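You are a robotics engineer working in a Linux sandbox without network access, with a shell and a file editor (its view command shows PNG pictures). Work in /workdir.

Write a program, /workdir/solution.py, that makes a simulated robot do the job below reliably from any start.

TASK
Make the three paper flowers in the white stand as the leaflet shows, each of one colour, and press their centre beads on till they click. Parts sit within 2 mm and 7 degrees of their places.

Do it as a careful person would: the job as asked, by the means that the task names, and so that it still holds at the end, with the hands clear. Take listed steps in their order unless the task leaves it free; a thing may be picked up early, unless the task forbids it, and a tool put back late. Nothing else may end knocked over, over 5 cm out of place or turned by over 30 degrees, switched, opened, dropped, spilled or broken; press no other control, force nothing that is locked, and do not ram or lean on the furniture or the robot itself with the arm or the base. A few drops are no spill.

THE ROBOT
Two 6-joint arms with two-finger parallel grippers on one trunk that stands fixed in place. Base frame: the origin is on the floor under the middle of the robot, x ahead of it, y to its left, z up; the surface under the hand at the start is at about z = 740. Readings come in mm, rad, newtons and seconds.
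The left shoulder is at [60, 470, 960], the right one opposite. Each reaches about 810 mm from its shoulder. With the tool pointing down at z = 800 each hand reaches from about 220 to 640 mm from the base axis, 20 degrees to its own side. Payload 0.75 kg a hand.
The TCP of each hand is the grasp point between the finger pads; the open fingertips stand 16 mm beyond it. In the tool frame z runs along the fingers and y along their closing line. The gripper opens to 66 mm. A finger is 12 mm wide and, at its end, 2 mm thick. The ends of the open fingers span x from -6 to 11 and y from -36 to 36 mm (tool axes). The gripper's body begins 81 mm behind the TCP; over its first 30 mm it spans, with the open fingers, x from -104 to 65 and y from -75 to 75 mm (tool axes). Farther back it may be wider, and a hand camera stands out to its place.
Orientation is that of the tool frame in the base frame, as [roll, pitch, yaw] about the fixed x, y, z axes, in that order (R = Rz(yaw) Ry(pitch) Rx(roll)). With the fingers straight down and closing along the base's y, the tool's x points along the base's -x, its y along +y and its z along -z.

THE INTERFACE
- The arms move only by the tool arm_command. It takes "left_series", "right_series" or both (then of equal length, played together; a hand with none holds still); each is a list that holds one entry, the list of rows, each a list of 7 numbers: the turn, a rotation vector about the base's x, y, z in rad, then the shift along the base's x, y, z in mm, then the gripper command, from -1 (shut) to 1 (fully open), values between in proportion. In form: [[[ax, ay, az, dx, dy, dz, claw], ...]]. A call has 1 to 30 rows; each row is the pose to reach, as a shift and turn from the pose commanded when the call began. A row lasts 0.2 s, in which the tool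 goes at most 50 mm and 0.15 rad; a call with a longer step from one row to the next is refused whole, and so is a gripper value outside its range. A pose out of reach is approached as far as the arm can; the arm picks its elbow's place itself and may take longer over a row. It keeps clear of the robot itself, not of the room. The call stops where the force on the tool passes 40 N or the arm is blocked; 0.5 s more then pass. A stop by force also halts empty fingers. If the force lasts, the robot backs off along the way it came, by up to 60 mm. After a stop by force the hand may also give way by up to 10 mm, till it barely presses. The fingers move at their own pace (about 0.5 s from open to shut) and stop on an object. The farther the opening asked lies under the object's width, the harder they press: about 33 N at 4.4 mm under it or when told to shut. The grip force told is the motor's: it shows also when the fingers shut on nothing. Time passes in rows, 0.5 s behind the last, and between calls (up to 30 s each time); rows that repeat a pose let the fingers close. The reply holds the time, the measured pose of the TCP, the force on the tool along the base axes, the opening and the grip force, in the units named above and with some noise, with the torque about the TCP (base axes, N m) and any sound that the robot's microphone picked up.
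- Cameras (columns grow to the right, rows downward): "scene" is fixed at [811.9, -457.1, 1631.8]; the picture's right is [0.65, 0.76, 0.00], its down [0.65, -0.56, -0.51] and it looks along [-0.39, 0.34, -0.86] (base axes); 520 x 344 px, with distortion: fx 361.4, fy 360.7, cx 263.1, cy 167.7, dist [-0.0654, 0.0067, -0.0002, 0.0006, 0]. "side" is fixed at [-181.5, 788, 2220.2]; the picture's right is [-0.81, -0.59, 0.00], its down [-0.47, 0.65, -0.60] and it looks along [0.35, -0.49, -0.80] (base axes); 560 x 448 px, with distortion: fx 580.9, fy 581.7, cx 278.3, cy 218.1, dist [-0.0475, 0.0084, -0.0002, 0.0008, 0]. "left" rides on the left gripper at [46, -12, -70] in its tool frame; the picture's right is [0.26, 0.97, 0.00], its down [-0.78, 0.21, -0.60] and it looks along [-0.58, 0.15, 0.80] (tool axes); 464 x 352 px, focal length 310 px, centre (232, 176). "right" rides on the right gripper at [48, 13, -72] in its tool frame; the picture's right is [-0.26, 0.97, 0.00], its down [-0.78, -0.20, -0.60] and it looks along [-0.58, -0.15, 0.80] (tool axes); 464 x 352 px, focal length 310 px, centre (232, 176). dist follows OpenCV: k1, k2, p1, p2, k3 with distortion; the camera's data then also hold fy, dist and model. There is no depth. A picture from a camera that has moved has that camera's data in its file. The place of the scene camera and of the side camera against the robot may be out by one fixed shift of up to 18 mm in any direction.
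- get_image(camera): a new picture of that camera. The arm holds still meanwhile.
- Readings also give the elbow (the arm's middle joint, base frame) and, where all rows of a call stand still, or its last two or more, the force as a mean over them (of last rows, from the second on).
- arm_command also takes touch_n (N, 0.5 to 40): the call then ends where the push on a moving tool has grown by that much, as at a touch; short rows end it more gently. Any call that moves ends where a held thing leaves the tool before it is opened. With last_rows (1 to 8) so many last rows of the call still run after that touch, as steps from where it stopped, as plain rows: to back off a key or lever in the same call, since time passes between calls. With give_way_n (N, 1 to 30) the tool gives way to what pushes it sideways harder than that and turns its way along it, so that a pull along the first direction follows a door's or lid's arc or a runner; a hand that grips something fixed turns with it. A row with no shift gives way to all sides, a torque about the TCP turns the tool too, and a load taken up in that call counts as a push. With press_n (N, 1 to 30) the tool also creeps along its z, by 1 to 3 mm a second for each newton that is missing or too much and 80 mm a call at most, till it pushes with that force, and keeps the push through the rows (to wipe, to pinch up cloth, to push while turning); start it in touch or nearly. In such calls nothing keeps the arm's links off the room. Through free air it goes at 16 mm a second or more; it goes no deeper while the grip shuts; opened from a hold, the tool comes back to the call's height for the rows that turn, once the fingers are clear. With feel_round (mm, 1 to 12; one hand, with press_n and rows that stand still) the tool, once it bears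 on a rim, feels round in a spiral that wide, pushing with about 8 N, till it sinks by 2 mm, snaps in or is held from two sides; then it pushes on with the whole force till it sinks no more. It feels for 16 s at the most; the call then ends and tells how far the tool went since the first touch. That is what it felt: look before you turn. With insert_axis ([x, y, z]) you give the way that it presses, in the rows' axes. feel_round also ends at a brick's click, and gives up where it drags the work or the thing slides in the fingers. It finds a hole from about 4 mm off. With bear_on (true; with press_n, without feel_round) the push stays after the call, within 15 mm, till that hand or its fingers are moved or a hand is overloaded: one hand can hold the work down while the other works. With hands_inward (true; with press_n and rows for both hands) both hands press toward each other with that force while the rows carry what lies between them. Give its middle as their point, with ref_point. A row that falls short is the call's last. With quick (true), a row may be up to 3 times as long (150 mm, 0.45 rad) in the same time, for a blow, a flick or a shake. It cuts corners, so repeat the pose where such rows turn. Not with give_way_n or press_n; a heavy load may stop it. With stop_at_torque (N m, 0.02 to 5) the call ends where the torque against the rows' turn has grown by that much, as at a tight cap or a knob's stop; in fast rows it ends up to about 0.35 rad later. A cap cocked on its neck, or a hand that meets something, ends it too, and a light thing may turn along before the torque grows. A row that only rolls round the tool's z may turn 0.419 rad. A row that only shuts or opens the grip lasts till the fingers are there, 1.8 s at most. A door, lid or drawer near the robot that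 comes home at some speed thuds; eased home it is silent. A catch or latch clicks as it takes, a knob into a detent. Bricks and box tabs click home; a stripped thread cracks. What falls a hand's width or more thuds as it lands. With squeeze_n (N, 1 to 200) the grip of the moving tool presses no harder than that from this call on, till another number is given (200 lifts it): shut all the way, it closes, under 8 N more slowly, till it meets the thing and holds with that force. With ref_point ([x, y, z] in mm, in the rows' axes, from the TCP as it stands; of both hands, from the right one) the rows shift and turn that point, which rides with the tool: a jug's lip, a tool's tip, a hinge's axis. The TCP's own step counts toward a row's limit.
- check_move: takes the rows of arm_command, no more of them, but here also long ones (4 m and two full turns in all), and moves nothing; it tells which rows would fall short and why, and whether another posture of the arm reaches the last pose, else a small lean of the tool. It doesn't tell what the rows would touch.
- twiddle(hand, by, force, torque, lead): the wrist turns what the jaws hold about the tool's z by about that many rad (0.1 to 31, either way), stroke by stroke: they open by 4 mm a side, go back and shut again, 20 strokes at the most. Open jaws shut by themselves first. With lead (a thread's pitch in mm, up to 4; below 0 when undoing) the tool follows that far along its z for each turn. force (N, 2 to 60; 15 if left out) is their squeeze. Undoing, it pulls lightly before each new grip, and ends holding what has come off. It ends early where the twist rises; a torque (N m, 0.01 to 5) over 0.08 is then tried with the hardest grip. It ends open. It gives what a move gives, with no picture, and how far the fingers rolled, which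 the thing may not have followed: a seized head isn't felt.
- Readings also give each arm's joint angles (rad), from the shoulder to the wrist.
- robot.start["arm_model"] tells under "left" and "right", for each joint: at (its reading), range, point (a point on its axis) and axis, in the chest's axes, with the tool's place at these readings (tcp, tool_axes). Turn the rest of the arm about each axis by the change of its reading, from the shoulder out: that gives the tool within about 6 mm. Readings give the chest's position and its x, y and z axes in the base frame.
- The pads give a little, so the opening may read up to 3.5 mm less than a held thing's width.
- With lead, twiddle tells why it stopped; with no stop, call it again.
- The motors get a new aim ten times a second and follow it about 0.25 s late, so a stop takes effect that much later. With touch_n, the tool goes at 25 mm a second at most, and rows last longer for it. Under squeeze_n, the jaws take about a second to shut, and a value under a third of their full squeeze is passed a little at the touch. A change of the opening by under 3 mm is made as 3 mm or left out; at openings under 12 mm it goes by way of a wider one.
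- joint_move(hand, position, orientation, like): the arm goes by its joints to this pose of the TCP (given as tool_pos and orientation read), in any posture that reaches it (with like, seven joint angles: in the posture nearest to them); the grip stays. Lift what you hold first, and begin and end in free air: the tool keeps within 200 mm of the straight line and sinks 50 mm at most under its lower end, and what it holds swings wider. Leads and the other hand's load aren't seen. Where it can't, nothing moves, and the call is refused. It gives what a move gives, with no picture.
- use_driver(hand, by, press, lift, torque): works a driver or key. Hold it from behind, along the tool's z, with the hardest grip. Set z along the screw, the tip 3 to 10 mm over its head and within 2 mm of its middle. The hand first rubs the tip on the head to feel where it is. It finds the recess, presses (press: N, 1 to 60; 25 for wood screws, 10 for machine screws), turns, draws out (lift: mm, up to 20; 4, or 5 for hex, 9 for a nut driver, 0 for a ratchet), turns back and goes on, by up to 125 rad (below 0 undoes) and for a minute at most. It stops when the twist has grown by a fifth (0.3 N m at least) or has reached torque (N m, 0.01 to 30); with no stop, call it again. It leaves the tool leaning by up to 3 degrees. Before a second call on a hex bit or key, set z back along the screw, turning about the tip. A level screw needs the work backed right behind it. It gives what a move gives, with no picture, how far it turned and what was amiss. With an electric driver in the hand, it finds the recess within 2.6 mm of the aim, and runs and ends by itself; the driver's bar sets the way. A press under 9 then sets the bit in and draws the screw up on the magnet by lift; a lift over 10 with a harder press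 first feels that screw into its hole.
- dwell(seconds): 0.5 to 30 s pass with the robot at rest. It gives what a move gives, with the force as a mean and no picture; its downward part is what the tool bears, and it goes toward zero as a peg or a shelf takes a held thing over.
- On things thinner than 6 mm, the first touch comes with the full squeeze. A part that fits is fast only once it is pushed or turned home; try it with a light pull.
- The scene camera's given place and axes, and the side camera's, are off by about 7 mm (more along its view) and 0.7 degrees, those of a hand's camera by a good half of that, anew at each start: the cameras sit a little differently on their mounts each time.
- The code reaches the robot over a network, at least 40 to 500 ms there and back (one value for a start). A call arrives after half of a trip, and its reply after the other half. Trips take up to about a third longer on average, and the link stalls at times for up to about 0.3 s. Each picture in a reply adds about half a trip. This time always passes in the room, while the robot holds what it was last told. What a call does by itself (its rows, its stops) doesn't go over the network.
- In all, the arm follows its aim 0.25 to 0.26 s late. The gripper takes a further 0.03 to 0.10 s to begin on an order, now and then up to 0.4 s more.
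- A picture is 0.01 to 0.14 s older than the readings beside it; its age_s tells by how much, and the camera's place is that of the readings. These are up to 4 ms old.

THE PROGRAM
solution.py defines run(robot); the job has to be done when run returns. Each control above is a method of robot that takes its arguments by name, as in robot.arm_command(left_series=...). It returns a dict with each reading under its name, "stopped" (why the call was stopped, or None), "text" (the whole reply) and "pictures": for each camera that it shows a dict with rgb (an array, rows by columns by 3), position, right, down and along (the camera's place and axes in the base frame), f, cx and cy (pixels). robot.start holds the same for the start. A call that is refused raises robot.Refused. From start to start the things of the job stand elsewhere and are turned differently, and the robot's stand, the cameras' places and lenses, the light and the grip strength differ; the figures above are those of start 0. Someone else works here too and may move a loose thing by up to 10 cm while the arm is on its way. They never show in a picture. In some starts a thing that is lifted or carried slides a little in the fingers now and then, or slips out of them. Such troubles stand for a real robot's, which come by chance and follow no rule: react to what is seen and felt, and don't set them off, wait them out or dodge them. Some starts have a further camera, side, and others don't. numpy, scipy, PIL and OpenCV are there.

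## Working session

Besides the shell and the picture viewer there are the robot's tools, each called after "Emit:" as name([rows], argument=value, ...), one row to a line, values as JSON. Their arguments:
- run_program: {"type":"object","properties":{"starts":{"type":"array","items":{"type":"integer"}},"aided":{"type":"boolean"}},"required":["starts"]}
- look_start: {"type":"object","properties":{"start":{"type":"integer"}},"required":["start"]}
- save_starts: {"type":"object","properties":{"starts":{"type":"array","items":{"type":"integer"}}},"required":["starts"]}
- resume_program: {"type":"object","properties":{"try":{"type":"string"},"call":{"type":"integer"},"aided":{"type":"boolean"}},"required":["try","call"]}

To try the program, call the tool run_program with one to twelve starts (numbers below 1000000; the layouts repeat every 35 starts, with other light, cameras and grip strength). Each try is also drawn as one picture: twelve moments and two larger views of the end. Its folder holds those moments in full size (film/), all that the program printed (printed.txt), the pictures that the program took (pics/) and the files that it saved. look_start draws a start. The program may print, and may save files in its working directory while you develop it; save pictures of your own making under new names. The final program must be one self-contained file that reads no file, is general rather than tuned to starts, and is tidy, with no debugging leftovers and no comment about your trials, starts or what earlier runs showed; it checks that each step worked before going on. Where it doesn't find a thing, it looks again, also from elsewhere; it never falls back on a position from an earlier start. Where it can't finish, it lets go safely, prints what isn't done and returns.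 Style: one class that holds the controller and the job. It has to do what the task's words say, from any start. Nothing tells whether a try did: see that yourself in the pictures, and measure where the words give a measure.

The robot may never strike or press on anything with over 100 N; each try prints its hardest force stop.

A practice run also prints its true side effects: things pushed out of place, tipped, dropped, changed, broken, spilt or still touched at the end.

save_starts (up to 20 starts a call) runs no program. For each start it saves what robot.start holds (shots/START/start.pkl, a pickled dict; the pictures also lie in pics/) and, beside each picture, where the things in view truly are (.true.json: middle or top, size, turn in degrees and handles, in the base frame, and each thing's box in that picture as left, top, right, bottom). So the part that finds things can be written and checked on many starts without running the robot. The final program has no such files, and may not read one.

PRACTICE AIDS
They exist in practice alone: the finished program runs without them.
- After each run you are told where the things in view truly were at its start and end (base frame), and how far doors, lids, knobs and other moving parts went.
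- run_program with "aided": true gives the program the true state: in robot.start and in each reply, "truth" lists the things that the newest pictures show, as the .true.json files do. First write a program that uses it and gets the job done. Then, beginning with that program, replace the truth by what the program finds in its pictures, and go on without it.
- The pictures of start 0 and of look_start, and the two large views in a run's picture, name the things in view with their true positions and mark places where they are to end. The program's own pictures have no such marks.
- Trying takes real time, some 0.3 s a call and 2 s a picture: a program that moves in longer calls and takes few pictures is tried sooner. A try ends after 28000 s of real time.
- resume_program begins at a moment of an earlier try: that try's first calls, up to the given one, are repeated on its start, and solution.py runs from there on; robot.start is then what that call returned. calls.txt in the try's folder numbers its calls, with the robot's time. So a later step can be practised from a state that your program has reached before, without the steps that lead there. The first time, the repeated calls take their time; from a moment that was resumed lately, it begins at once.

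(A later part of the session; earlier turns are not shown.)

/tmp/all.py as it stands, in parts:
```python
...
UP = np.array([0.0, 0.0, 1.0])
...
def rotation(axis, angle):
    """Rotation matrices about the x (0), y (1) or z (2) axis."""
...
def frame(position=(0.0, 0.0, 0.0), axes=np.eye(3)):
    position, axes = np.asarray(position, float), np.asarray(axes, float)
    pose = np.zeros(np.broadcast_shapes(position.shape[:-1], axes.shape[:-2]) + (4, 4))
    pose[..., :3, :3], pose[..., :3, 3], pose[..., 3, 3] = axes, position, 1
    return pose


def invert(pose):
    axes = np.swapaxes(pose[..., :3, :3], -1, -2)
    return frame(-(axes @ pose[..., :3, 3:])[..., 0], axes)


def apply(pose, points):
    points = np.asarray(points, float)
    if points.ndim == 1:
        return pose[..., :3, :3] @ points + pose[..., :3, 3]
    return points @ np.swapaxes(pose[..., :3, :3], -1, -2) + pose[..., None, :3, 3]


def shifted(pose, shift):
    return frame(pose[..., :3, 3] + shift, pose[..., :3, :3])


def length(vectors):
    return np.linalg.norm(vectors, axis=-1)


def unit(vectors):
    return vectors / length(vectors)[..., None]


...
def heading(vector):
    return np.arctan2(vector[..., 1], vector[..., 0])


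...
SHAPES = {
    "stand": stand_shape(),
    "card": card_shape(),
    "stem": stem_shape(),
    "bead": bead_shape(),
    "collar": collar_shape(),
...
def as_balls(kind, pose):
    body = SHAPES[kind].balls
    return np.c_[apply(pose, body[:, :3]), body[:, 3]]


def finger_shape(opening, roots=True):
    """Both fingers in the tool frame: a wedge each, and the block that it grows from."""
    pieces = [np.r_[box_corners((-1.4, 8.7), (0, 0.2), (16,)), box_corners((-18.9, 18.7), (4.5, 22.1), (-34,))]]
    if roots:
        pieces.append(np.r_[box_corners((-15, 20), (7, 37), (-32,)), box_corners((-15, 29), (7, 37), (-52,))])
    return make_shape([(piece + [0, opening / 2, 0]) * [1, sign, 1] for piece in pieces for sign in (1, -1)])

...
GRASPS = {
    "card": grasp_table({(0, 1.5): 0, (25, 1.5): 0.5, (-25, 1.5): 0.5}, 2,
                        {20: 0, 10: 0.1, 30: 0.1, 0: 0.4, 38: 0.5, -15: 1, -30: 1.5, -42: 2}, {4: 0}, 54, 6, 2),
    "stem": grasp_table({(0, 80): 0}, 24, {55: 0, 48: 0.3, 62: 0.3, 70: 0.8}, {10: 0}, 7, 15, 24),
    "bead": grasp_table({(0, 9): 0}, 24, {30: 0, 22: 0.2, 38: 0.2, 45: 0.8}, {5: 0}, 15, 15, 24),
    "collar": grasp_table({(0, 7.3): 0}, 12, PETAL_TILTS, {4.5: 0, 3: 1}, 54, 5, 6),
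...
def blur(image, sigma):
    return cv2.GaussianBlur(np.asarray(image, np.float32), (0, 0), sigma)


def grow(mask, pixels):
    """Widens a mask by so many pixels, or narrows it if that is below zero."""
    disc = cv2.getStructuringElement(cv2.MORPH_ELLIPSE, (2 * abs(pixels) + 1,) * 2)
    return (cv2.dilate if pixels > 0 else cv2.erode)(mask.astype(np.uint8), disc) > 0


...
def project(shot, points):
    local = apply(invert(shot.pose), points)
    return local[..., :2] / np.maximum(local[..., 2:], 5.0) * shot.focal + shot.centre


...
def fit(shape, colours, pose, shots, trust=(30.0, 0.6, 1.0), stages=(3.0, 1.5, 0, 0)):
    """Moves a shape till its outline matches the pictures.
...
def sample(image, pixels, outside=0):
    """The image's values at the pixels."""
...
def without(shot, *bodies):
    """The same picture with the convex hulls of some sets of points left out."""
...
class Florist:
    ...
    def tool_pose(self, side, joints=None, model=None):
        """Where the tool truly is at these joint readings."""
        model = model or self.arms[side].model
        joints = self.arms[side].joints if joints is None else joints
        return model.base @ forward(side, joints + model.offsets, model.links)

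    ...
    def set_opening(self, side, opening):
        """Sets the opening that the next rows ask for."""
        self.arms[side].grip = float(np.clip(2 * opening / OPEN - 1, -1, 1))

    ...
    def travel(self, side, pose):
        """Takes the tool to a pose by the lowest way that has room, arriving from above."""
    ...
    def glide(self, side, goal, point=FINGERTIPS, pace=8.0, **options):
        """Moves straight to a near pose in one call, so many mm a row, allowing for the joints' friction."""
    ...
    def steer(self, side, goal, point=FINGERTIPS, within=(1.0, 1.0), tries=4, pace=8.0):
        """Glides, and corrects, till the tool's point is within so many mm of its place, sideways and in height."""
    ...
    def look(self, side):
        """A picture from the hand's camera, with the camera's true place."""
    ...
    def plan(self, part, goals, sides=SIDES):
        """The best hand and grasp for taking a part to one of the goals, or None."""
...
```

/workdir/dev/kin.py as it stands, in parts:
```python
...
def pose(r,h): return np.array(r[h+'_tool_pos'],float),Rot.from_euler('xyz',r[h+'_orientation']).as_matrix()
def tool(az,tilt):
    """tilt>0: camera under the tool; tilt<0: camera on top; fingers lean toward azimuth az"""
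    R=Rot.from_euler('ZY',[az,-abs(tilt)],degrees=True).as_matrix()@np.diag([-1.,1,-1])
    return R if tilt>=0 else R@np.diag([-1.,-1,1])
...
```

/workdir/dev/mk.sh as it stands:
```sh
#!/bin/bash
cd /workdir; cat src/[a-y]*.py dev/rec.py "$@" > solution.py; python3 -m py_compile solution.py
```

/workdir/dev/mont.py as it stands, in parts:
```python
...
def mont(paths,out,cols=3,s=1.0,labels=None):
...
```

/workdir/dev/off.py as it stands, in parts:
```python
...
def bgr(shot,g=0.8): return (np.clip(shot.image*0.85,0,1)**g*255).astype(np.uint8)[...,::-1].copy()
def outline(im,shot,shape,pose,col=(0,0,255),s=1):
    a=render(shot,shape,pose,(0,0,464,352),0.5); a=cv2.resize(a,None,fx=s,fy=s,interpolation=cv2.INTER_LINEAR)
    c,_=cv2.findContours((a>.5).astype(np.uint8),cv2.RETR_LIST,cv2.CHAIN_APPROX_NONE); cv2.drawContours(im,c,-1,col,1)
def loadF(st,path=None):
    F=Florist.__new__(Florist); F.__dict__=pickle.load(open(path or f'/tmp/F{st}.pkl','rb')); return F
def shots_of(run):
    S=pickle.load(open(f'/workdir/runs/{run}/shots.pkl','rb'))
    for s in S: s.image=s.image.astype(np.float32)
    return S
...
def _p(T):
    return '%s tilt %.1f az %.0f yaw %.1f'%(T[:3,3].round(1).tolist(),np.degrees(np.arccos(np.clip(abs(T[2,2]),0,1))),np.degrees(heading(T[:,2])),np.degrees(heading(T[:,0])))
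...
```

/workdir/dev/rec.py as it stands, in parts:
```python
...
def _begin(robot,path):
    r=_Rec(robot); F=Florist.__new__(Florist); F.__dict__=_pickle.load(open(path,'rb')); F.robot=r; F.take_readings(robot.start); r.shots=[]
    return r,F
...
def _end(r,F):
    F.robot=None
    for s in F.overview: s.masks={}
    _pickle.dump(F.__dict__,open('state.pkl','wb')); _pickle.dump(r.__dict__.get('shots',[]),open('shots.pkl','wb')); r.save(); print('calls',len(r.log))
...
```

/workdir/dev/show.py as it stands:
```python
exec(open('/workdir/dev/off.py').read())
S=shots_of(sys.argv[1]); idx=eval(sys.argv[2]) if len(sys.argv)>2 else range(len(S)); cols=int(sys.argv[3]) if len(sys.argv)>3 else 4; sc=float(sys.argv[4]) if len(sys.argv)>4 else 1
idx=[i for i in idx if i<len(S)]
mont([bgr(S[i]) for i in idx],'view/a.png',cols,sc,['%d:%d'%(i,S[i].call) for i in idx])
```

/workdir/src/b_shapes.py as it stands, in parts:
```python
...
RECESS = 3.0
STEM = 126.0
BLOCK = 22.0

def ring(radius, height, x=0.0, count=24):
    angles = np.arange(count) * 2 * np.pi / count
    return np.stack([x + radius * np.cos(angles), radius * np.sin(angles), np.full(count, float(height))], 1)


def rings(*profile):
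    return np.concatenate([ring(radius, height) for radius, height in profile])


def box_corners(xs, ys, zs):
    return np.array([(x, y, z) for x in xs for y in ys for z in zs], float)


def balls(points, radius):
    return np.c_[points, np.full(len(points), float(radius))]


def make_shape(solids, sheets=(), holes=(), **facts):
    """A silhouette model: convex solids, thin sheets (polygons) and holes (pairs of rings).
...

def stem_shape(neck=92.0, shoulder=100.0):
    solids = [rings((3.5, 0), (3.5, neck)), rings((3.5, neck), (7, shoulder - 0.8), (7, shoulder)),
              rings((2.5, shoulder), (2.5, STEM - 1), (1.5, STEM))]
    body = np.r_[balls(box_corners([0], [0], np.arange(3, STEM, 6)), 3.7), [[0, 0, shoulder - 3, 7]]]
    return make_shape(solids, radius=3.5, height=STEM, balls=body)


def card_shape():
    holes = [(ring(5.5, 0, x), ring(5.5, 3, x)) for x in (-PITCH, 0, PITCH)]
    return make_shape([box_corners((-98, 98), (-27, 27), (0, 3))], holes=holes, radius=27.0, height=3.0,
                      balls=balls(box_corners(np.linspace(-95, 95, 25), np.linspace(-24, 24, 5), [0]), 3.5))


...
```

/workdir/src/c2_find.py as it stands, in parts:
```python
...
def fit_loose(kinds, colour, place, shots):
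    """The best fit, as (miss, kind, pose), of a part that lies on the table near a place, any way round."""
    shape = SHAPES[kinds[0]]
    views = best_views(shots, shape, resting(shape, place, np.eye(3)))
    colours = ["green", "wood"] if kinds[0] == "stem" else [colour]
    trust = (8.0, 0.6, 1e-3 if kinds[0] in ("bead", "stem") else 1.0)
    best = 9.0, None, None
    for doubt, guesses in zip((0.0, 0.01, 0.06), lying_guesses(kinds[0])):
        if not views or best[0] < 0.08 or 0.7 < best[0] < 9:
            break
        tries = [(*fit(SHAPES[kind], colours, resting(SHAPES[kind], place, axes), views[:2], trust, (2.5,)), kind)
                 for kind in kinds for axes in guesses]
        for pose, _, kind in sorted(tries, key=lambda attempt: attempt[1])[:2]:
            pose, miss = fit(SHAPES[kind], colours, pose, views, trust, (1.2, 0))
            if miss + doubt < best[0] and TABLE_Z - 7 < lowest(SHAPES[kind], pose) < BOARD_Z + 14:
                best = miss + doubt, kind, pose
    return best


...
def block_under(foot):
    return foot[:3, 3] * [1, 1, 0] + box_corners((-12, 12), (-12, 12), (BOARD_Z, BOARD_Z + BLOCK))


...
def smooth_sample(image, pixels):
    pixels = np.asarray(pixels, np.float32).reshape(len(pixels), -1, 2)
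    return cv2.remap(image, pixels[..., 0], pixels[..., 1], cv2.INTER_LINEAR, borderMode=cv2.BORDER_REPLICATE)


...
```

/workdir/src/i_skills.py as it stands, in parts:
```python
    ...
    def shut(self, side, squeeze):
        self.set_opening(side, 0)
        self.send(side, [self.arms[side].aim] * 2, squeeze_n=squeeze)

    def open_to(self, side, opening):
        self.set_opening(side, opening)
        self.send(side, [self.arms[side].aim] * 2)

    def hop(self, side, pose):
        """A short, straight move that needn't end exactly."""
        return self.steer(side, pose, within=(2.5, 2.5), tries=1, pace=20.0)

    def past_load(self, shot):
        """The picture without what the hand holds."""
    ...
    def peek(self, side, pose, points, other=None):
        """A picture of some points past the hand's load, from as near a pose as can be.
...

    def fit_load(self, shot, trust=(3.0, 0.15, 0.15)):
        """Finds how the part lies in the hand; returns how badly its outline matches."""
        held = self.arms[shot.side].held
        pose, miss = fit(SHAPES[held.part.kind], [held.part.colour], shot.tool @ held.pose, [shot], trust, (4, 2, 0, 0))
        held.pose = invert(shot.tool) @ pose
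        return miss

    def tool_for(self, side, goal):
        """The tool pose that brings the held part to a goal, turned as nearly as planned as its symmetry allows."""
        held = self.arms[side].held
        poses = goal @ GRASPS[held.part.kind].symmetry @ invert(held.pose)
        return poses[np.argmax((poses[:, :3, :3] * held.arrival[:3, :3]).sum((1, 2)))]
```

Emit:
resume_program(try="018_start0", call=169)

```text
start 0: the program ran to its end; ended at 394 s after 78 calls; force stops 0; side effects: none; picture: runs/019_start0/film.png
truly, at the start (base frame, mm): white flower stand middle [457.0, -30.0, 763.0], turned -87.0 degrees; moss card middle [382.0, -300.0, 757.0], turned -90.0 degrees; flower stem middle [585.0, -385.0, 811.0], turned -90.0 degrees; leaf collar middle [693.0, -280.0, 744.0], turned -164.0 degrees; large petal cup middle [471.0, 254.0, 754.0], turned 89.0 degrees; middle petal cup middle [413.0, 342.0, 754.0], turned -77.0 degrees; small petal cup middle [631.0, 329.0, 754.0], turned 91.0 degrees; flower stem middle [515.0, -385.0, 811.0], turned -90.0 degrees; leaf collar middle [515.0, -300.0, 752.0], turned -90.0 degrees; large petal cup middle [610.0, 73.0, 746.0], turned 174.0 degrees; middle petal cup middle [458.0, 143.0, 754.0], turned -44.0 degrees; small petal cup middle [408.0, 260.0, 754.0], turned -49.0 degrees; flower stem middle [445.0, -385.0, 811.0], turned -90.0 degrees; leaf collar middle [502.0, -227.0, 752.0], turned 176.0 degrees; large petal cup middle [377.0, 130.0, 751.0], turned 54.0 degrees; middle petal cup middle [584.0, 249.0, 754.0], turned -55.0 degrees
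truly, at the end (base frame, mm): white flower stand middle [457.0, -30.0, 763.0], turned -87.0 degrees; moss card middle [457.0, -30.0, 785.0], turned 93.0 degrees; flower stem middle [457.0, -29.0, 829.0], turned -20.0 degrees; leaf collar middle [693.0, -280.0, 744.0], turned -164.0 degrees; large petal cup middle [471.0, 254.0, 754.0], turned 89.0 degrees; middle petal cup middle [413.0, 342.0, 754.0], turned -77.0 degrees; small petal cup middle [631.0, 329.0, 754.0], turned 91.0 degrees; flower stem middle [461.0, -99.0, 811.0], turned -43.0 degrees; leaf collar middle [513.0, -301.0, 752.0], turned -91.0 degrees; large petal cup middle [610.0, 73.0, 746.0], turned 174.0 degrees; middle petal cup middle [458.0, 143.0, 754.0], turned -44.0 degrees; small petal cup middle [408.0, 260.0, 754.0], turned -49.0 degrees; flower stem middle [543.0, 8.0, 746.0], turned 49.0 degrees; leaf collar middle [500.0, -228.0, 752.0], turned 175.0 degrees; large petal cup middle [377.0, 130.0, 751.0], turned 54.0 degrees; middle petal cup middle [584.0, 249.0, 754.0], turned -55.0 degrees
-90 yaw -89.4
opening 4.3 17.5
held [-66.3, 0.5, 43.7] tilt 54.7 az 0 yaw -89.7 [438.3, -392.0, 869.6] tilt 54.4 az -91 yaw -88.6
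held [-64.6, 1.2, 39.4] tilt 56.1 az -1 yaw -90.3 0.19050203
hole score 1.12
hole [445.8071038   36.93311003 784.        ] [446.5071038   38.03311003 784.        ]
False [447.0, 37.8, 790.6] tilt 0.2 az -62 yaw 89.7
4 [448.3, 40.2, 786.5] tilt 0.9 az -140 yaw 90.2 [-3.2, -6.6, 6.3]
12 [451.6, 41.5, 786.3] tilt 1.8 az -155 yaw 90.2 [-2.0, -6.2, 10.1]
20 [457.3, 43.0, 785.5] tilt 3.1 az -145 yaw 90.3 [0.4, -1.7, 13.3]
placed [468.3, 44.3, 716.2] tilt 0.4 az 176 yaw -0.0 0.9983167
===== right 0.4799435163999053 [510.9, -391.3, 828.3] tilt 55.0 az -75 yaw -75.0 [457.2, -104.5, 849.3] tilt 55.0 az -30 yaw -30.0
stem [510.0, -388.0, 748.0] tilt 0.0 az 0 yaw 0.0 [506.5, -387.0, 743.8] tilt 1.5 az -62 yaw 0.0 0.07552211
False [508.5, -391.0, 823.3] tilt 53.5 az -75 yaw -73.2 [508.4, -392.2, 824.0] tilt 53.5 az -75 yaw -74.5
opening 4.3 17.2
held [-67.0, 0.7, 44.2] tilt 54.7 az 1 yaw -80.5 [508.0, -392.3, 868.4] tilt 53.4 az -75 yaw -74.4
held [-63.2, 0.8, 40.9] tilt 54.8 az -0 yaw -81.3 0.11961434
hole score 1.17
hole [ 454.2328962  -102.81311003  784.        ] [ 454.1328962  -102.03311003  784.        ]
False [454.6, -100.9, 792.0] tilt 0.1 az -62 yaw 45.0
4 [453.7, -102.2, 779.0] tilt 0.6 az 86 yaw 45.1 [-3.2, -6.0, 1.6]
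12 [453.7, -101.8, 771.9] tilt 0.5 az 74 yaw 44.9 [-2.9, -4.7, 1.3]
20 [454.2, -101.8, 766.0] tilt 0.5 az 77 yaw 45.1 [-2.6, -3.5, 3.0]
placed [465.1, -104.0, 744.0] tilt 3.5 az 175 yaw 0.0 0.16381888
===== right 0.5551665440483218 [580.9, -391.3, 828.3] tilt 55.0 az -75 yaw -75.0 [453.3, -33.8, 849.3] tilt 55.0 az -15 yaw -15.0
stem [580.0, -388.0, 748.0] tilt 0.0 az 0 yaw 0.0 [577.3, -388.3, 741.9] tilt 1.2 az -65 yaw 0.0 0.0856703
True [579.0, -392.6, 821.5] tilt 53.9 az -75 yaw -74.3 [578.9, -393.1, 822.2] tilt 53.9 az -75 yaw -74.7
opening 3.9 17.4
held [-67.0, -0.4, 42.3] tilt 54.8 az -0 yaw -81.2 [577.4, -394.6, 864.9] tilt 53.8 az -76 yaw -75.2
held [-65.6, 1.4, 38.4] tilt 55.7 az -1 yaw -81.9 0.22788782
hole score 0.88
hole [450.02 -32.94 784.  ] [450.72 -32.08 784.  ]
False [450.5, -30.9, 790.1] tilt 0.1 az 29 yaw 60.3
4 [449.7, -31.4, 782.3] tilt 0.3 az -12 yaw 60.1 [-0.6, 0.2, 2.0]
12 [454.0, -31.6, 780.3] tilt 0.5 az 163 yaw 60.6 [-4.3, -7.0, 7.8]
20 [458.9, -31.5, 778.4] tilt 1.4 az 178 yaw 60.5 [-3.3, -6.4, 12.2]
placed [461.5, -30.9, 758.2] tilt 3.5 az -172 yaw -0.0 0.2085726
real s 298 cpu 4
calls 78
```

```bash
cd /workdir && python3 dev/show.py 019_start0 "list(range(8))+[19,20,22,23]"
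```

```text
(no output)
```

View /workdir/view/a.png

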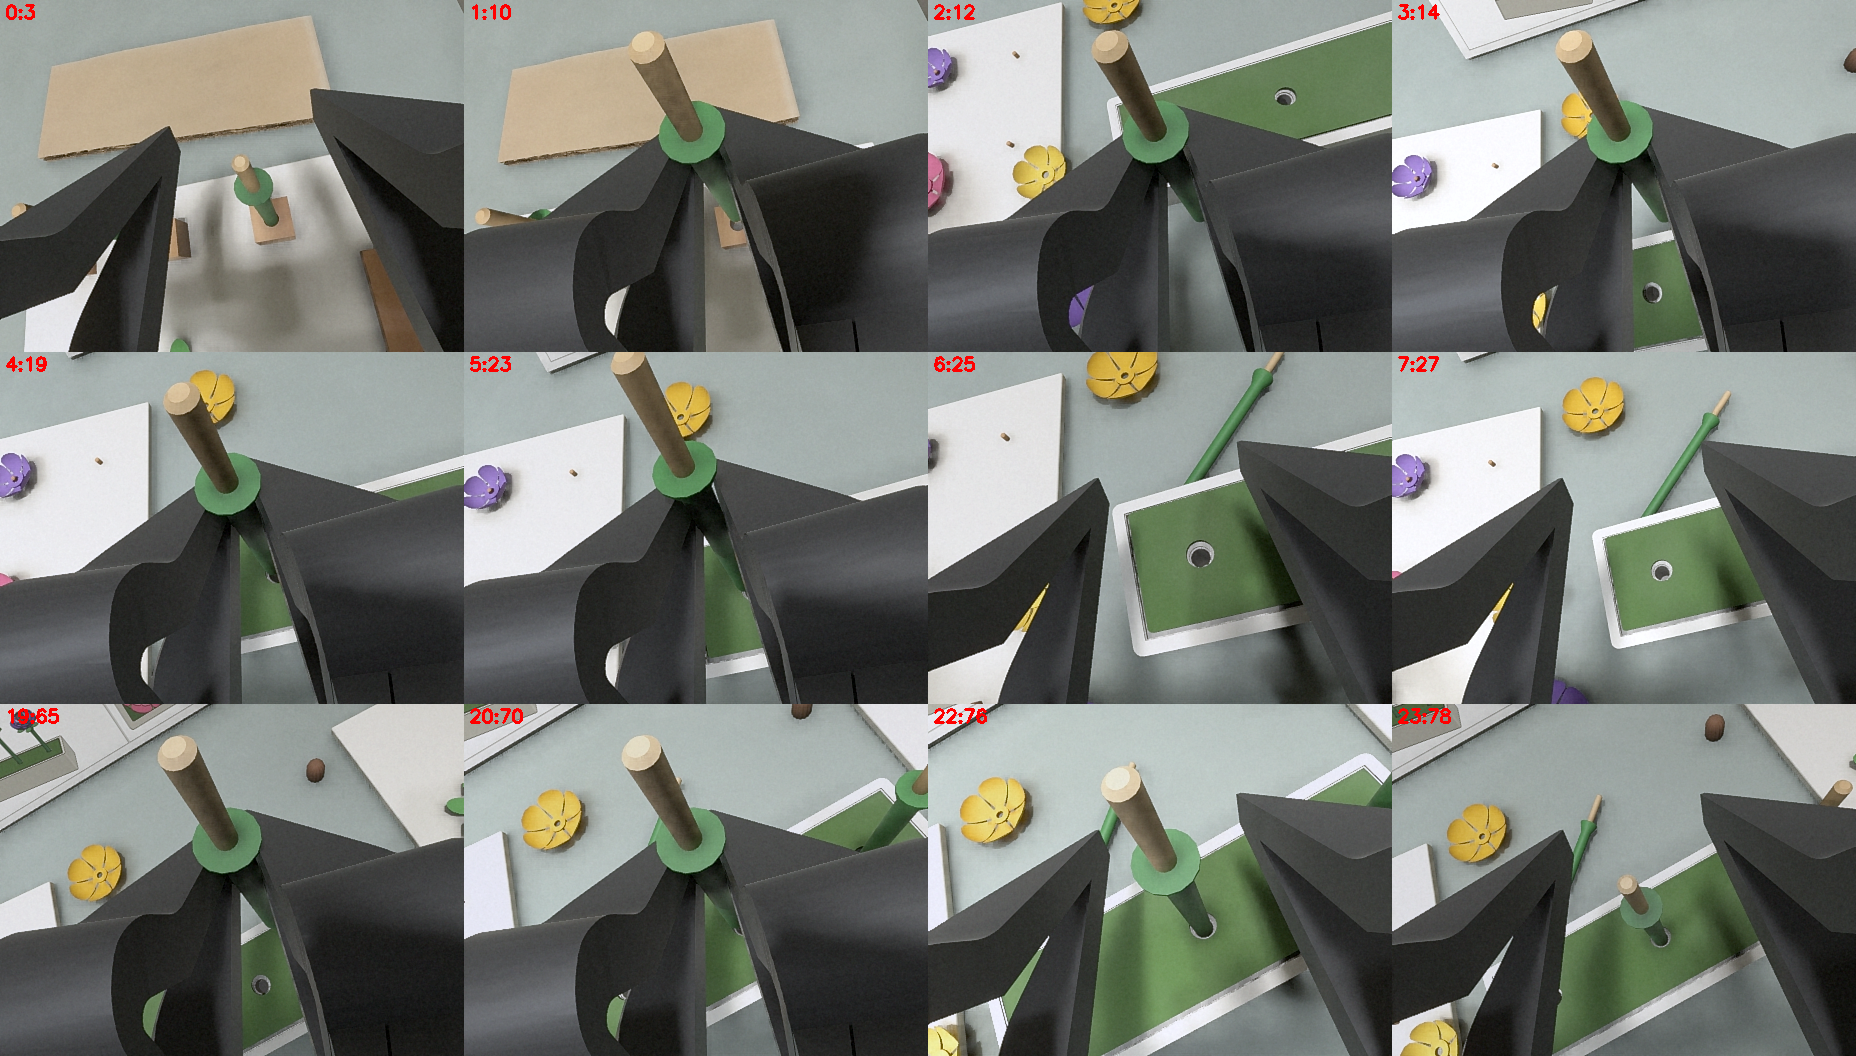

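```bash
cd /workdir && cat > dev/t18.py <<'E'
exec(open('/workdir/dev/off.py').read())
S=shots_of('019_start0'); sh=SHAPES['stem']; ims=[]
g=invert(GRASPS['stem'].poses[0])
for i in (2,4,10,12,18,20):
    s=S[i]; pose,miss=fit(sh,['green','wood'],s.tool@g,[S[i if i in(2,10,18) else i-2]] if 0 else [s],(3,.1,1e-3),(4,2,0,0)) if i in(2,10,18) else (s.tool@H,0)
    H=invert(s.tool)@pose
    im=cv2.resize(bgr(s,.6),None,fx=4,fy=4,interpolation=cv2.INTER_CUBIC); outline(im,s,sh,pose,s=4); outline(im,s,finger_shape(s.opening),s.tool,(255,255,0),s=4)
    ims.append(im[80:1120,620:1240]); print(i,_p(H),miss)
mont(ims,'view/a.png',6,.52*1)
E
python3 dev/t18.py
```

```text
2 [-64.1, 0.1, 41.6] tilt 55.6 az -0 yaw 0.0 0.28459898
4 [-64.1, 0.1, 41.6] tilt 55.6 az -0 yaw 0.0 0
10 [-63.9, 1.1, 40.6] tilt 55.4 az -1 yaw -0.0 0.15611495
12 [-63.9, 1.1, 40.6] tilt 55.4 az -1 yaw -0.0 0
18 [-63.6, -0.1, 40.1] tilt 54.8 az -0 yaw 0.0 0.29988956
20 [-63.6, -0.1, 40.1] tilt 54.8 az -0 yaw 0.0 0
```

View /workdir/view/a.png

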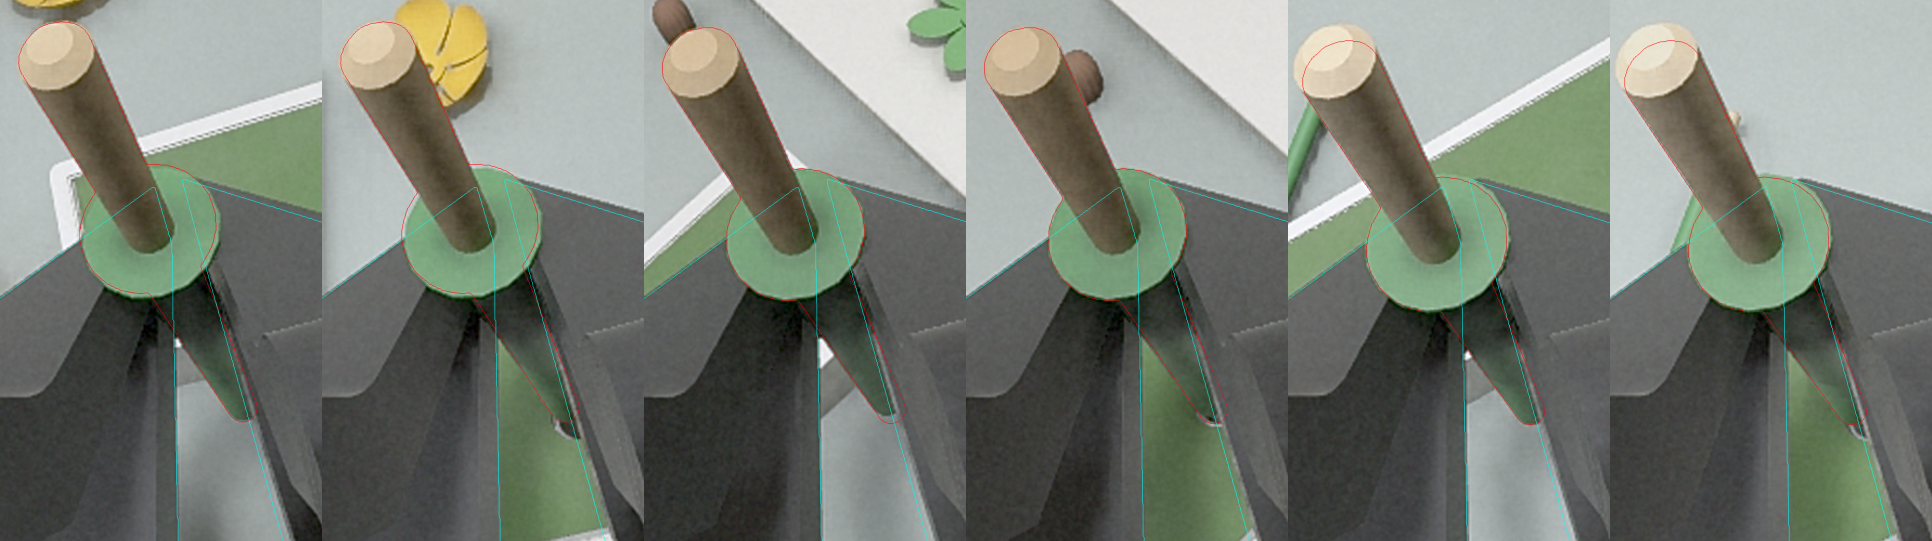

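```bash
cd /workdir && python3 - <<'E'
s=open('src/b_shapes.py').read()
i=s.index('def stem_shape'); j=s.index('def card_shape')
s=s[:i]+'''def stem_shape():
    """The green stalk; its wooden pin counts as an obstacle only."""
    solids = [rings((3.1, 0), (3.5, 0.5), (3.5, 92)), rings((3.5, 92), (7, SHOULDER_Z - 0.5), (7, SHOULDER_Z))]
    body = np.r_[balls(box_corners([0], [0], np.arange(3, STEM, 6)), 3.7), [[0, 0, SHOULDER_Z - 3, 7]]]
    return make_shape(solids, radius=3.5, height=STEM, balls=body)


'''+s[j:]
s=s.replace('STEM = 126.0','STEM = 126.0\nSHOULDER_Z = 100.0')
open('src/b_shapes.py','w').write(s)
s=open('src/c2_find.py').read()
s=s.replace('''    colours = ["green", "wood"] if kinds[0] == "stem" else [colour]
''','').replace('fit(SHAPES[kind], colours,','fit(SHAPES[kind], [colour],')
s+='''

def find_pin(shot, guess, reach):
    """The middle of a pin's bright top within reach of a guess, at the guess's height, or None."""
    logs = np.log(blur(shot.image, 0.5) + 0.03)
    outward = ring(1, 0, count=32)
    for span, step in ((reach, 0.35), (0.45, 0.075)):
        steps = np.arange(-span, span + 0.01, step)
        places = guess + box_corners(steps, steps, [0])
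        inner, outer, top = (project(shot, places[:, None] + outward * radius - sunk * UP)
                             for radius, sunk in ((2.15, 0.7), (2.85, 1.0), (1.0, 0.0)))
        edge = np.tanh(length(smooth_sample(logs, outer) - smooth_sample(logs, inner)) / 0.3) * sample(shot.clear, outer)
        red, green, blue = np.moveaxis(smooth_sample(logs, top).mean(1), -1, 0)
        wooden = np.exp(-((red - green - 0.1) / 0.16) ** 2 - ((blue - green + 0.17) / 0.2) ** 2)
        scores = edge.mean(1) * np.sqrt(wooden) * np.clip((green + 1.6) / 0.8, 0, 1)
        guess = places[np.argmax(scores)]
    print('pin score', scores.max().round(2), np.round([a[np.argmax(scores)] for a in (red - green, blue - green, green)], 2))
    return guess if scores.max() > 0.3 else None


def meeting_point(sightings, height, doubt):
    """Where the rays from pictures through points meet, at about a known height."""
    normal, pull = np.outer(UP, UP) / doubt ** 2, UP * height / doubt ** 2
    for shot, point in sightings:
        way = unit(point - shot.pose[:3, 3])
        across = (np.eye(3) - np.outer(way, way)) / 0.2 ** 2
        normal, pull = normal + across, pull + across @ point
    return np.linalg.solve(normal, pull)


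def stalk_view(shot, pose, *clutter):
    """A picture made fit for matching a stem's green part: its shoulder counts even before the fingers, its pin doesn't."""
    everything = Record(**{**vars(shot), "clear": np.ones_like(shot.clear), "masks": {}})
    shoulder = ~without(everything, apply(pose, ring(10, SHOULDER_Z))).clear
    everything.clear = without(shot, *clutter).clear | (shoulder & ~grow(shot.clear, 5))
    return without(everything, apply(pose, rings((3.3, SHOULDER_Z), (3.5, STEM + 1))))
'''
open('src/c2_find.py','w').write(s)
E
cat > dev/t18.py <<'E'
exec(open('/workdir/dev/off.py').read())
S=shots_of('019_start0'); sh=SHAPES['stem']; ims=[]; F=loadF(0,'runs/019_start0/state.pkl'); card=apply(F.stand.pose,box_corners((-101,101),(-30,30),[0]))
g=invert(GRASPS['stem'].poses[0])
for i in (1,2,3,4,5,9,10,11,12,13,17,18,19,20,21):
    s=S[i]; pose=s.tool@g
    for st in ((5,3),(2,0,0)):
        v=stalk_view(s,pose,card); pose,miss=fit(sh,['green'],pose,[v],(4,.05,1e-3),st)
    H=invert(s.tool)@pose; print(i,'tip',H[:3,3],'shoulder',apply(H,[0,0,100]),round(float(miss),3),'world tip',pose[:3,3])
    if i in (2,4,5,10,18,21):
        im=bgr(s,.6); im[~v.clear]//=2; im=cv2.resize(im,None,fx=4,fy=4,interpolation=cv2.INTER_CUBIC); outline(im,s,sh,pose,s=4); ims.append(im[80:1120,620:1240])
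mont(ims,'view/a.png',6,.52*1)
for idx,k,z in (((14,15),-1,874),((22,23),0,892)):
    p=apply(F.stand.pose,[k*70,0,z-787]); R=[(S[i],find_pin(S[i],p,10)) for i in idx]; print([r[1] for r in R],meeting_point(R,z,5),p)
for i,p in ((0,(440,-388)),(8,(510,-388)),(16,(580,-388))):
    s=S[i]; pose=frame([*p,748])
    for st in ((5,3),(2,0,0)): pose,miss=fit(sh,['green'],pose,[stalk_view(s,pose,block_under(pose))],(3,.02,1e-3),st)
    print(_p(pose),miss,find_pin(s,apply(pose,[0,0,126]),4),apply(pose,[0,0,126]))
E
python3 dev/t18.py
```

```text
1 tip [-62.85   0.01  40.92] shoulder [ 18.64   0.33 -17.04] 0.075 world tip [ 436.94 -388.7   794.69]
2 tip [-63.22  -0.05  41.07] shoulder [ 18.45   0.25 -16.63] 0.076 world tip [390.29  28.4  799.57]
3 tip [-63.11   0.04  40.8 ] shoulder [ 18.64   0.27 -16.8 ] 0.21 world tip [483.32  18.94 828.72]
4 tip [-65.56   3.26  36.38] shoulder [ 18.86   0.31 -17.14] 0.152 world tip [443.94  35.65 791.47]
5 tip [-53.15  -8.06  55.75] shoulder [ 19.8   -0.86 -12.27] 0.281 world tip [477.08  52.44 787.15]
9 tip [-62.29   0.17  41.7 ] shoulder [ 18.54   0.28 -17.17] 0.063 world tip [ 506.23 -388.87  793.57]
10 tip [-62.45   0.35  41.66] shoulder [ 18.54   0.28 -16.99] 0.06 world tip [ 398.79 -106.57  801.55]
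11 tip [-63.06   0.75  40.46] shoulder [ 18.68   0.32 -17.14] 0.124 world tip [ 486.71 -139.2   795.65]
12 tip [-63.91   3.13  39.05] shoulder [ 18.72   0.3  -17.21] 0.093 world tip [ 451.76 -101.92  792.4 ]
13 tip [-62.92   3.46  40.53] shoulder [ 18.74   0.13 -17.09] 0.059 world tip [ 452.75 -104.02  766.39]
17 tip [-62.48   0.41  37.58] shoulder [ 19.26   0.4  -20.02] 0.07 world tip [ 575.02 -388.46  792.29]
18 tip [-61.98   0.08  38.3 ] shoulder [ 19.32   0.32 -19.93] 0.082 world tip [392.49 -36.16 804.39]
19 tip [-63.58   1.35  36.06] shoulder [ 19.3    0.33 -19.87] 0.172 world tip [471.7  -57.54 833.71]
20 tip [-64.89   4.55  33.3 ] shoulder [ 19.5    0.34 -20.19] 0.131 world tip [446.06 -33.03 793.57]
21 tip [-54.72  -7.55  49.56] shoulder [ 20.95  -1.23 -15.51] 0.221 world tip [475.91 -26.74 781.62]
pin score 0.72 [ 0.17 -0.27 -0.25]
pin score 0.86 [ 0.16 -0.25 -0.26]
[array([ 454.66, -102.51,  874.  ]), array([ 454.46, -102.24,  874.  ])] [ 454.18 -102.27  874.79] [ 454.23 -102.81  874.  ]
pin score 0.64 [ 0.01 -0.09  0.07]
pin score 0.74 [ 0.1  -0.18 -0.16]
[array([450.79, -32.09, 892.  ]), array([450.72, -32.29, 892.  ])] [450.66 -32.2  892.16] [450.02 -32.94 892.  ]
pin score 0.73 [ 0.13 -0.25 -0.14]
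[435.7, -389.4, 745.8] tilt 1.9 az 22 yaw -0.0 0.021785485 [ 438.87 -388.07  871.74] [ 439.64 -387.8   871.74]
pin score 0.76 [ 0.16 -0.27 -0.22]
[504.6, -391.2, 745.5] tilt 2.1 az 37 yaw -0.0 0.024199028 [ 507.73 -389.38  871.43] [ 508.3  -388.46  871.43]
pin score 0.81 [ 0.11 -0.2  -0.18]
[575.2, -391.2, 744.7] tilt 1.8 az 33 yaw -0.0 0.023591219 [ 578.07 -389.53  870.59] [ 578.57 -389.03  870.59]
```

View /workdir/view/a.png

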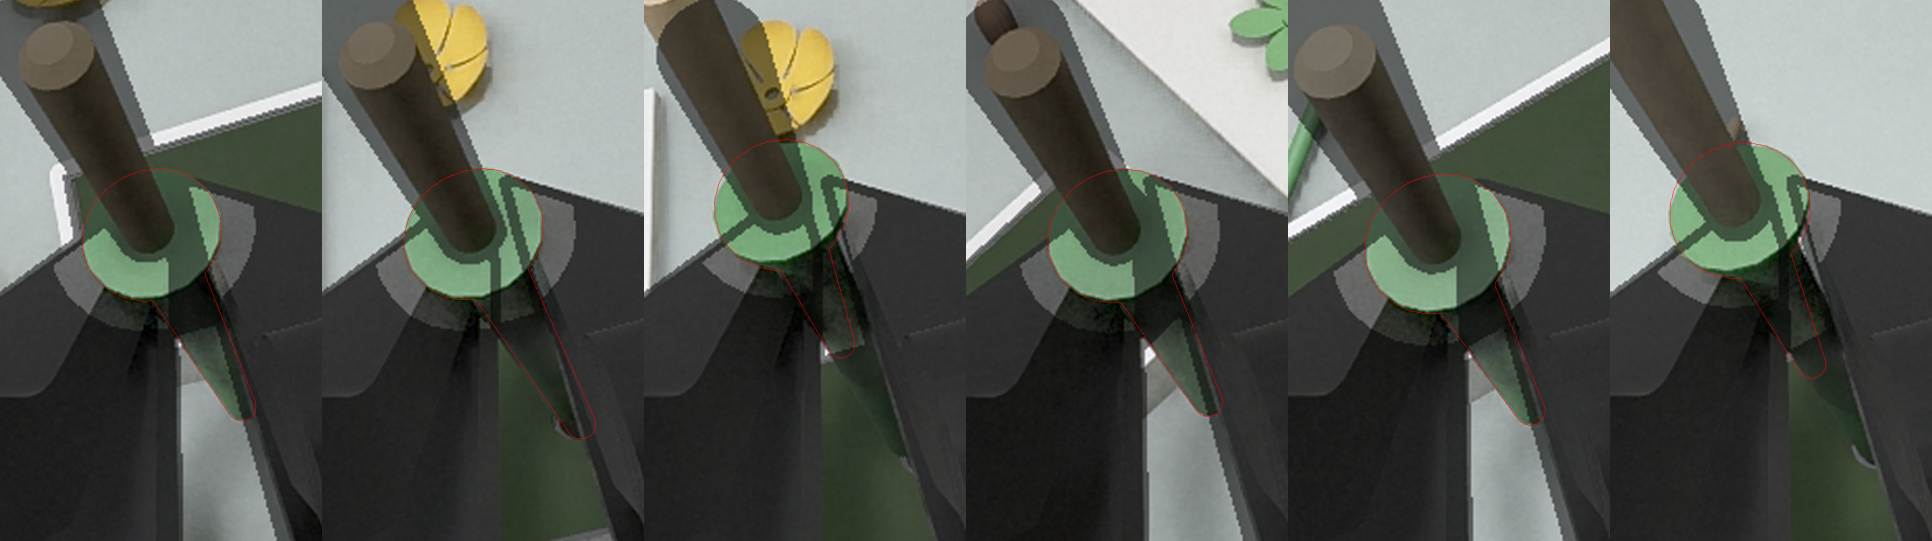

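```bash
cd /workdir && python3 - <<'E'
s=open('src/i_skills.py').read()
s=s.replace('''    def fit_load(self, shot, trust=(3.0, 0.15, 0.15)):''','''    def clutter(self, colour, but=None):
        """The bodies of the known things of one colour."""
        things = [part for part in self.parts if part.colour == colour and part is not but and part.pose is not None]
        bodies = [as_balls(part.kind, part.pose) for part in things]
        return [(body[:, None, :3] + (body[:, None, 3:] + 2) * box_corners(*[(-1, 1)] * 3)).reshape(-1, 3) for body in bodies]

    def fit_load(self, shot, trust=(3.0, 0.15, 0.15)):''').replace('''        pose, miss = fit(SHAPES[held.part.kind], [held.part.colour], shot.tool @ held.pose, [shot], trust, (4, 2, 0, 0))''','''        view = without(shot, *self.clutter(held.part.colour, held.part))
        pose, miss = fit(SHAPES[held.part.kind], [held.part.colour], shot.tool @ held.pose, [view], trust, (4, 2, 0, 0))''')
open('src/i_skills.py','w').write(s)
E
cat > dev/e12.py <<'E'
def run(robot):
    r,F=_begin(robot,'/workdir/runs/019_start0/state.pkl')
    try:
        st=sorted(F.parts[1:4],key=lambda P:P.pose[2,3]); st[0].pose=frame([543-50*.66-6,8-50*.75,745],rotation(2,.855)@rotation(1,np.pi/2)); st[1].pose=frame([454.2,-102.3,748]); st[2].pose=frame([450.7,-32.2,766])
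        stem=st[2]; seat=100
        for kind,col,spin in (('collar','green',30),('large','yellow',0),('middle','yellow',30),('small','yellow',0)):
            G=GRASPS[kind]; sh=SHAPES[kind]
            goal=frame(apply(stem.pose,[0,0,seat+2]),F.stand.pose[:3,:3]@rotation(2,np.radians(spin)))
            opts=[(F.plan(P,goal@G.symmetry),P) for P in F.parts if P.kind==kind and P.colour==col]; pl,P=min((o for o in opts if o[0]),key=lambda o:o[0].cost)
            h=pl.side; arm=F.arms[h]; print('=====',kind,h,round(pl.cost,2),_p(pl.grasp),_p(pl.arrival))
            F.set_opening(h,G.width+14); F.travel(h,shifted(P.pose@pl.grasp,45*UP)); s=F.look(h)
            pose,miss=fit(sh,[col],P.pose,[without(s,*F.clutter(col,P))],(4,.1,.1),(4,2,0,0)); print('part',_p(P.pose),_p(pose),round(float(miss),3))
            P.pose=pose; T=pose@pl.grasp
            F.steer(h,shifted(T,14*UP),within=(1.5,2),pace=15,tries=2); print(F.steer(h,T,within=(1,1),pace=6,tries=2),_p(F.tool_pose(h)),_p(T))
            F.shut(h,G.squeeze); print('opening',arm.opening,F.reply[h+'_grasp_force']); arm.held=Record(part=P,pose=invert(F.tool_pose(h))@P.pose,arrival=pl.arrival)
            F.glide(h,shifted(T,35*UP),pace=7); s=F.look(h); print('held',_p(arm.held.pose)); m=F.fit_load(s); print('held',_p(arm.held.pose),round(float(m),3),arm.opening)
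            top=apply(stem.pose,[0,0,STEM]); base=F.tool_for(h,frame(top+14*UP,goal[:3,:3])); F.travel(h,base); R=[]; s=None
            for _ in range(2):
                s=F.peek(h,base,top+ring(6,0),s); R.append((s,find_pin(F.past_load(s),top,6))); m=F.fit_load(s,(1,.05,.05)); print('held',_p(arm.held.pose),round(float(m),3),R[-1][1])
            top=meeting_point(R,top[2],2); print('pin',top)
            pt=arm.held.pose[:3,3]; T=F.tool_for(h,frame(top,goal[:3,:3]))
            F.hop(h,shifted(T,12*UP)); print(F.steer(h,shifted(T,3*UP),pt,(.5,1.2)),_p(F.tool_pose(h)@arm.held.pose)); F.look(h)
            F.glide(h,shifted(T,-8*UP),pt,pace=2.5); s=F.look(h); print('down',_p(F.tool_pose(h)@arm.held.pose)); m=F.fit_load(s,(2,.1,.05)); print('held',_p(arm.held.pose),round(float(m),3))
            F.glide(h,shifted(T,(seat+3-STEM)*UP),pt,pace=4); print('down',_p(F.tool_pose(h)@arm.held.pose))
            F.open_to(h,G.width+10); arm.held=None; F.hop(h,shifted(T,15*UP)); s=F.look(h)
            pose,miss=fit(sh,[col],shifted(goal,-2*UP),[without(s,*F.clutter(col,P))],(3,.1,.1),(4,2,0,0)); print('placed',_p(invert(stem.pose)@pose),round(float(miss),3),np.degrees(heading(goal[:,0])))
            P.pose=shifted(goal,-2*UP); seat+=sh.hub
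    finally: _end(r,F)
E
dev/mk.sh dev/e12.py; tail -1 runs/019_start0/calls.txt
```

```text
247 393.9 s get_image
```

Emit:
resume_program(try="019_start0", call=247)

```text
start 0: the program crashed; ended at 432 s after 24 calls; force stops 0; side effects: none; picture: runs/020_start0/film.png
truly, at the start (base frame, mm): white flower stand middle [457.0, -30.0, 763.0], turned -87.0 degrees; moss card middle [382.0, -300.0, 757.0], turned -90.0 degrees; flower stem middle [585.0, -385.0, 811.0], turned -90.0 degrees; leaf collar middle [693.0, -280.0, 744.0], turned -164.0 degrees; large petal cup middle [471.0, 254.0, 754.0], turned 89.0 degrees; middle petal cup middle [413.0, 342.0, 754.0], turned -77.0 degrees; small petal cup middle [631.0, 329.0, 754.0], turned 91.0 degrees; flower stem middle [515.0, -385.0, 811.0], turned -90.0 degrees; leaf collar middle [515.0, -300.0, 752.0], turned -90.0 degrees; large petal cup middle [610.0, 73.0, 746.0], turned 174.0 degrees; middle petal cup middle [458.0, 143.0, 754.0], turned -44.0 degrees; small petal cup middle [408.0, 260.0, 754.0], turned -49.0 degrees; flower stem middle [445.0, -385.0, 811.0], turned -90.0 degrees; leaf collar middle [502.0, -227.0, 752.0], turned 176.0 degrees; large petal cup middle [377.0, 130.0, 751.0], turned 54.0 degrees; middle petal cup middle [584.0, 249.0, 754.0], turned -55.0 degrees
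truly, at the end (base frame, mm): white flower stand middle [457.0, -30.0, 763.0], turned -87.0 degrees; moss card middle [457.0, -30.0, 785.0], turned 93.0 degrees; flower stem middle [459.0, -32.0, 829.0], turned -29.0 degrees; leaf collar middle [693.0, -280.0, 744.0], turned -164.0 degrees; large petal cup middle [471.0, 254.0, 754.0], turned 89.0 degrees; middle petal cup middle [413.0, 342.0, 754.0], turned -77.0 degrees; small petal cup middle [631.0, 329.0, 754.0], turned 91.0 degrees; flower stem middle [461.0, -99.0, 811.0], turned -45.0 degrees; leaf collar middle [513.0, -302.0, 752.0], turned -89.0 degrees; large petal cup middle [611.0, 73.0, 747.0], turned 174.0 degrees; middle petal cup middle [458.0, 143.0, 754.0], turned -44.0 degrees; small petal cup middle [408.0, 260.0, 754.0], turned -49.0 degrees; flower stem middle [583.0, 68.0, 746.0], turned -155.0 degrees; leaf collar middle [501.0, -228.0, 752.0], turned 175.0 degrees; large petal cup middle [377.0, 130.0, 751.0], turned 54.0 degrees; middle petal cup middle [584.0, 249.0, 754.0], turned -55.0 degrees
===== collar right 0.24 [4.0, 7.0, 17.4] tilt 30.0 az -120 yaw -120.0 [442.6, -32.7, 885.4] tilt 30.0 az 3 yaw 3.5
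part [509.6, -302.3, 747.7] tilt 1.4 az -84 yaw 30.0 [506.5, -304.2, 746.8] tilt 1.1 az -51 yaw 29.5 0.014
True [507.2, -296.4, 763.4] tilt 28.9 az -91 yaw -89.1 [506.8, -296.4, 764.3] tilt 29.2 az -92 yaw -90.1
opening 42.8 5.8
  [6] stopped in row 4 (right hand): the held thing left the tool; the commanded pose is now the measured one
held [-1.2, 1.3, 18.4] tilt 29.7 az -0 yaw -115.7
held [-10.7, 0.1, 34.9] tilt 29.5 az 3 yaw -117.0 0.062 26.1
pin score 0.99 [ 0.09 -0.17 -0.07]
held [-10.9, 0.0, 35.0] tilt 29.5 az 3 yaw -116.9 0.995 [450.65  -31.975 892.   ]
pin score 0.93 [ 0.09 -0.18 -0.12]
held [-10.8, -0.0, 35.1] tilt 29.5 az 3 yaw -117.1 0.984 [450.85 -31.05 892.  ]
pin [450.43779456 -31.51277253 893.66406722]
True [450.0, -31.5, 897.3] tilt 0.5 az 73 yaw 123.7
down [449.3, -32.0, 886.4] tilt 0.1 az -131 yaw 123.4
held [-10.6, 0.1, 35.3] tilt 29.8 az 2 yaw -117.5 0.992
down [450.2, -31.2, 868.7] tilt 1.2 az 57 yaw 123.8
placed [-0.3, -0.1, 98.7] tilt 1.1 az 25 yaw 123.0 0.998 123.45038755788963
real s 69 cpu 2
calls 24
Traceback (most recent call last):
  File "solution.py", line 1407, in run
    opts=[(F.plan(P,goal@G.symmetry),P) for P in F.parts if P.kind==kind and P.colour==col]; pl,P=min((o for o in opts if o[0]),key=lambda o:o[0].cost)
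                                                                                                  ~~~^^^^^^^^^^^^^^^^^^^^^^^^^^^^^^^^^^^^^^^^^^^^^^^^^^
ValueError: min() iterable argument is empty
```

```bash
cd /workdir && head -30 runs/020_start0/printed.txt; python3 dev/show.py 020_start0 "[1,2,3,4,5,6,8,9,11,12,13,15,18,19,20,22,23,25,26,27]" 5 0.8
```

```text
===== collar right 0.24 [4.0, 7.0, 17.4] tilt 30.0 az -120 yaw -120.0 [442.6, -32.7, 885.4] tilt 30.0 az 3 yaw 3.5
part [509.6, -302.3, 747.7] tilt 1.4 az -84 yaw 30.0 [506.5, -304.2, 746.8] tilt 1.1 az -51 yaw 29.5 0.014
True [507.2, -296.4, 763.4] tilt 28.9 az -91 yaw -89.1 [506.8, -296.4, 764.3] tilt 29.2 az -92 yaw -90.1
opening 42.8 5.8
  [6] stopped in row 4 (right hand): the held thing left the tool; the commanded pose is now the measured one
held [-1.2, 1.3, 18.4] tilt 29.7 az -0 yaw -115.7
held [-10.7, 0.1, 34.9] tilt 29.5 az 3 yaw -117.0 0.062 26.1
pin score 0.99 [ 0.09 -0.17 -0.07]
held [-10.9, 0.0, 35.0] tilt 29.5 az 3 yaw -116.9 0.995 [450.65  -31.975 892.   ]
pin score 0.93 [ 0.09 -0.18 -0.12]
held [-10.8, -0.0, 35.1] tilt 29.5 az 3 yaw -117.1 0.984 [450.85 -31.05 892.  ]
pin [450.43779456 -31.51277253 893.66406722]
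True [450.0, -31.5, 897.3] tilt 0.5 az 73 yaw 123.7
down [449.3, -32.0, 886.4] tilt 0.1 az -131 yaw 123.4
held [-10.6, 0.1, 35.3] tilt 29.8 az 2 yaw -117.5 0.992
down [450.2, -31.2, 868.7] tilt 1.2 az 57 yaw 123.8
placed [-0.3, -0.1, 98.7] tilt 1.1 az 25 yaw 123.0 0.998 123.45038755788963
real s 69 cpu 2
calls 24
Traceback (most recent call last):
  File "solution.py", line 1407, in run
    opts=[(F.plan(P,goal@G.symmetry),P) for P in F.parts if P.kind==kind and P.colour==col]; pl,P=min((o for o in opts if o[0]),key=lambda o:o[0].cost)
                                                                                                  ~~~^^^^^^^^^^^^^^^^^^^^^^^^^^^^^^^^^^^^^^^^^^^^^^^^^^
ValueError: min() iterable argument is empty
```

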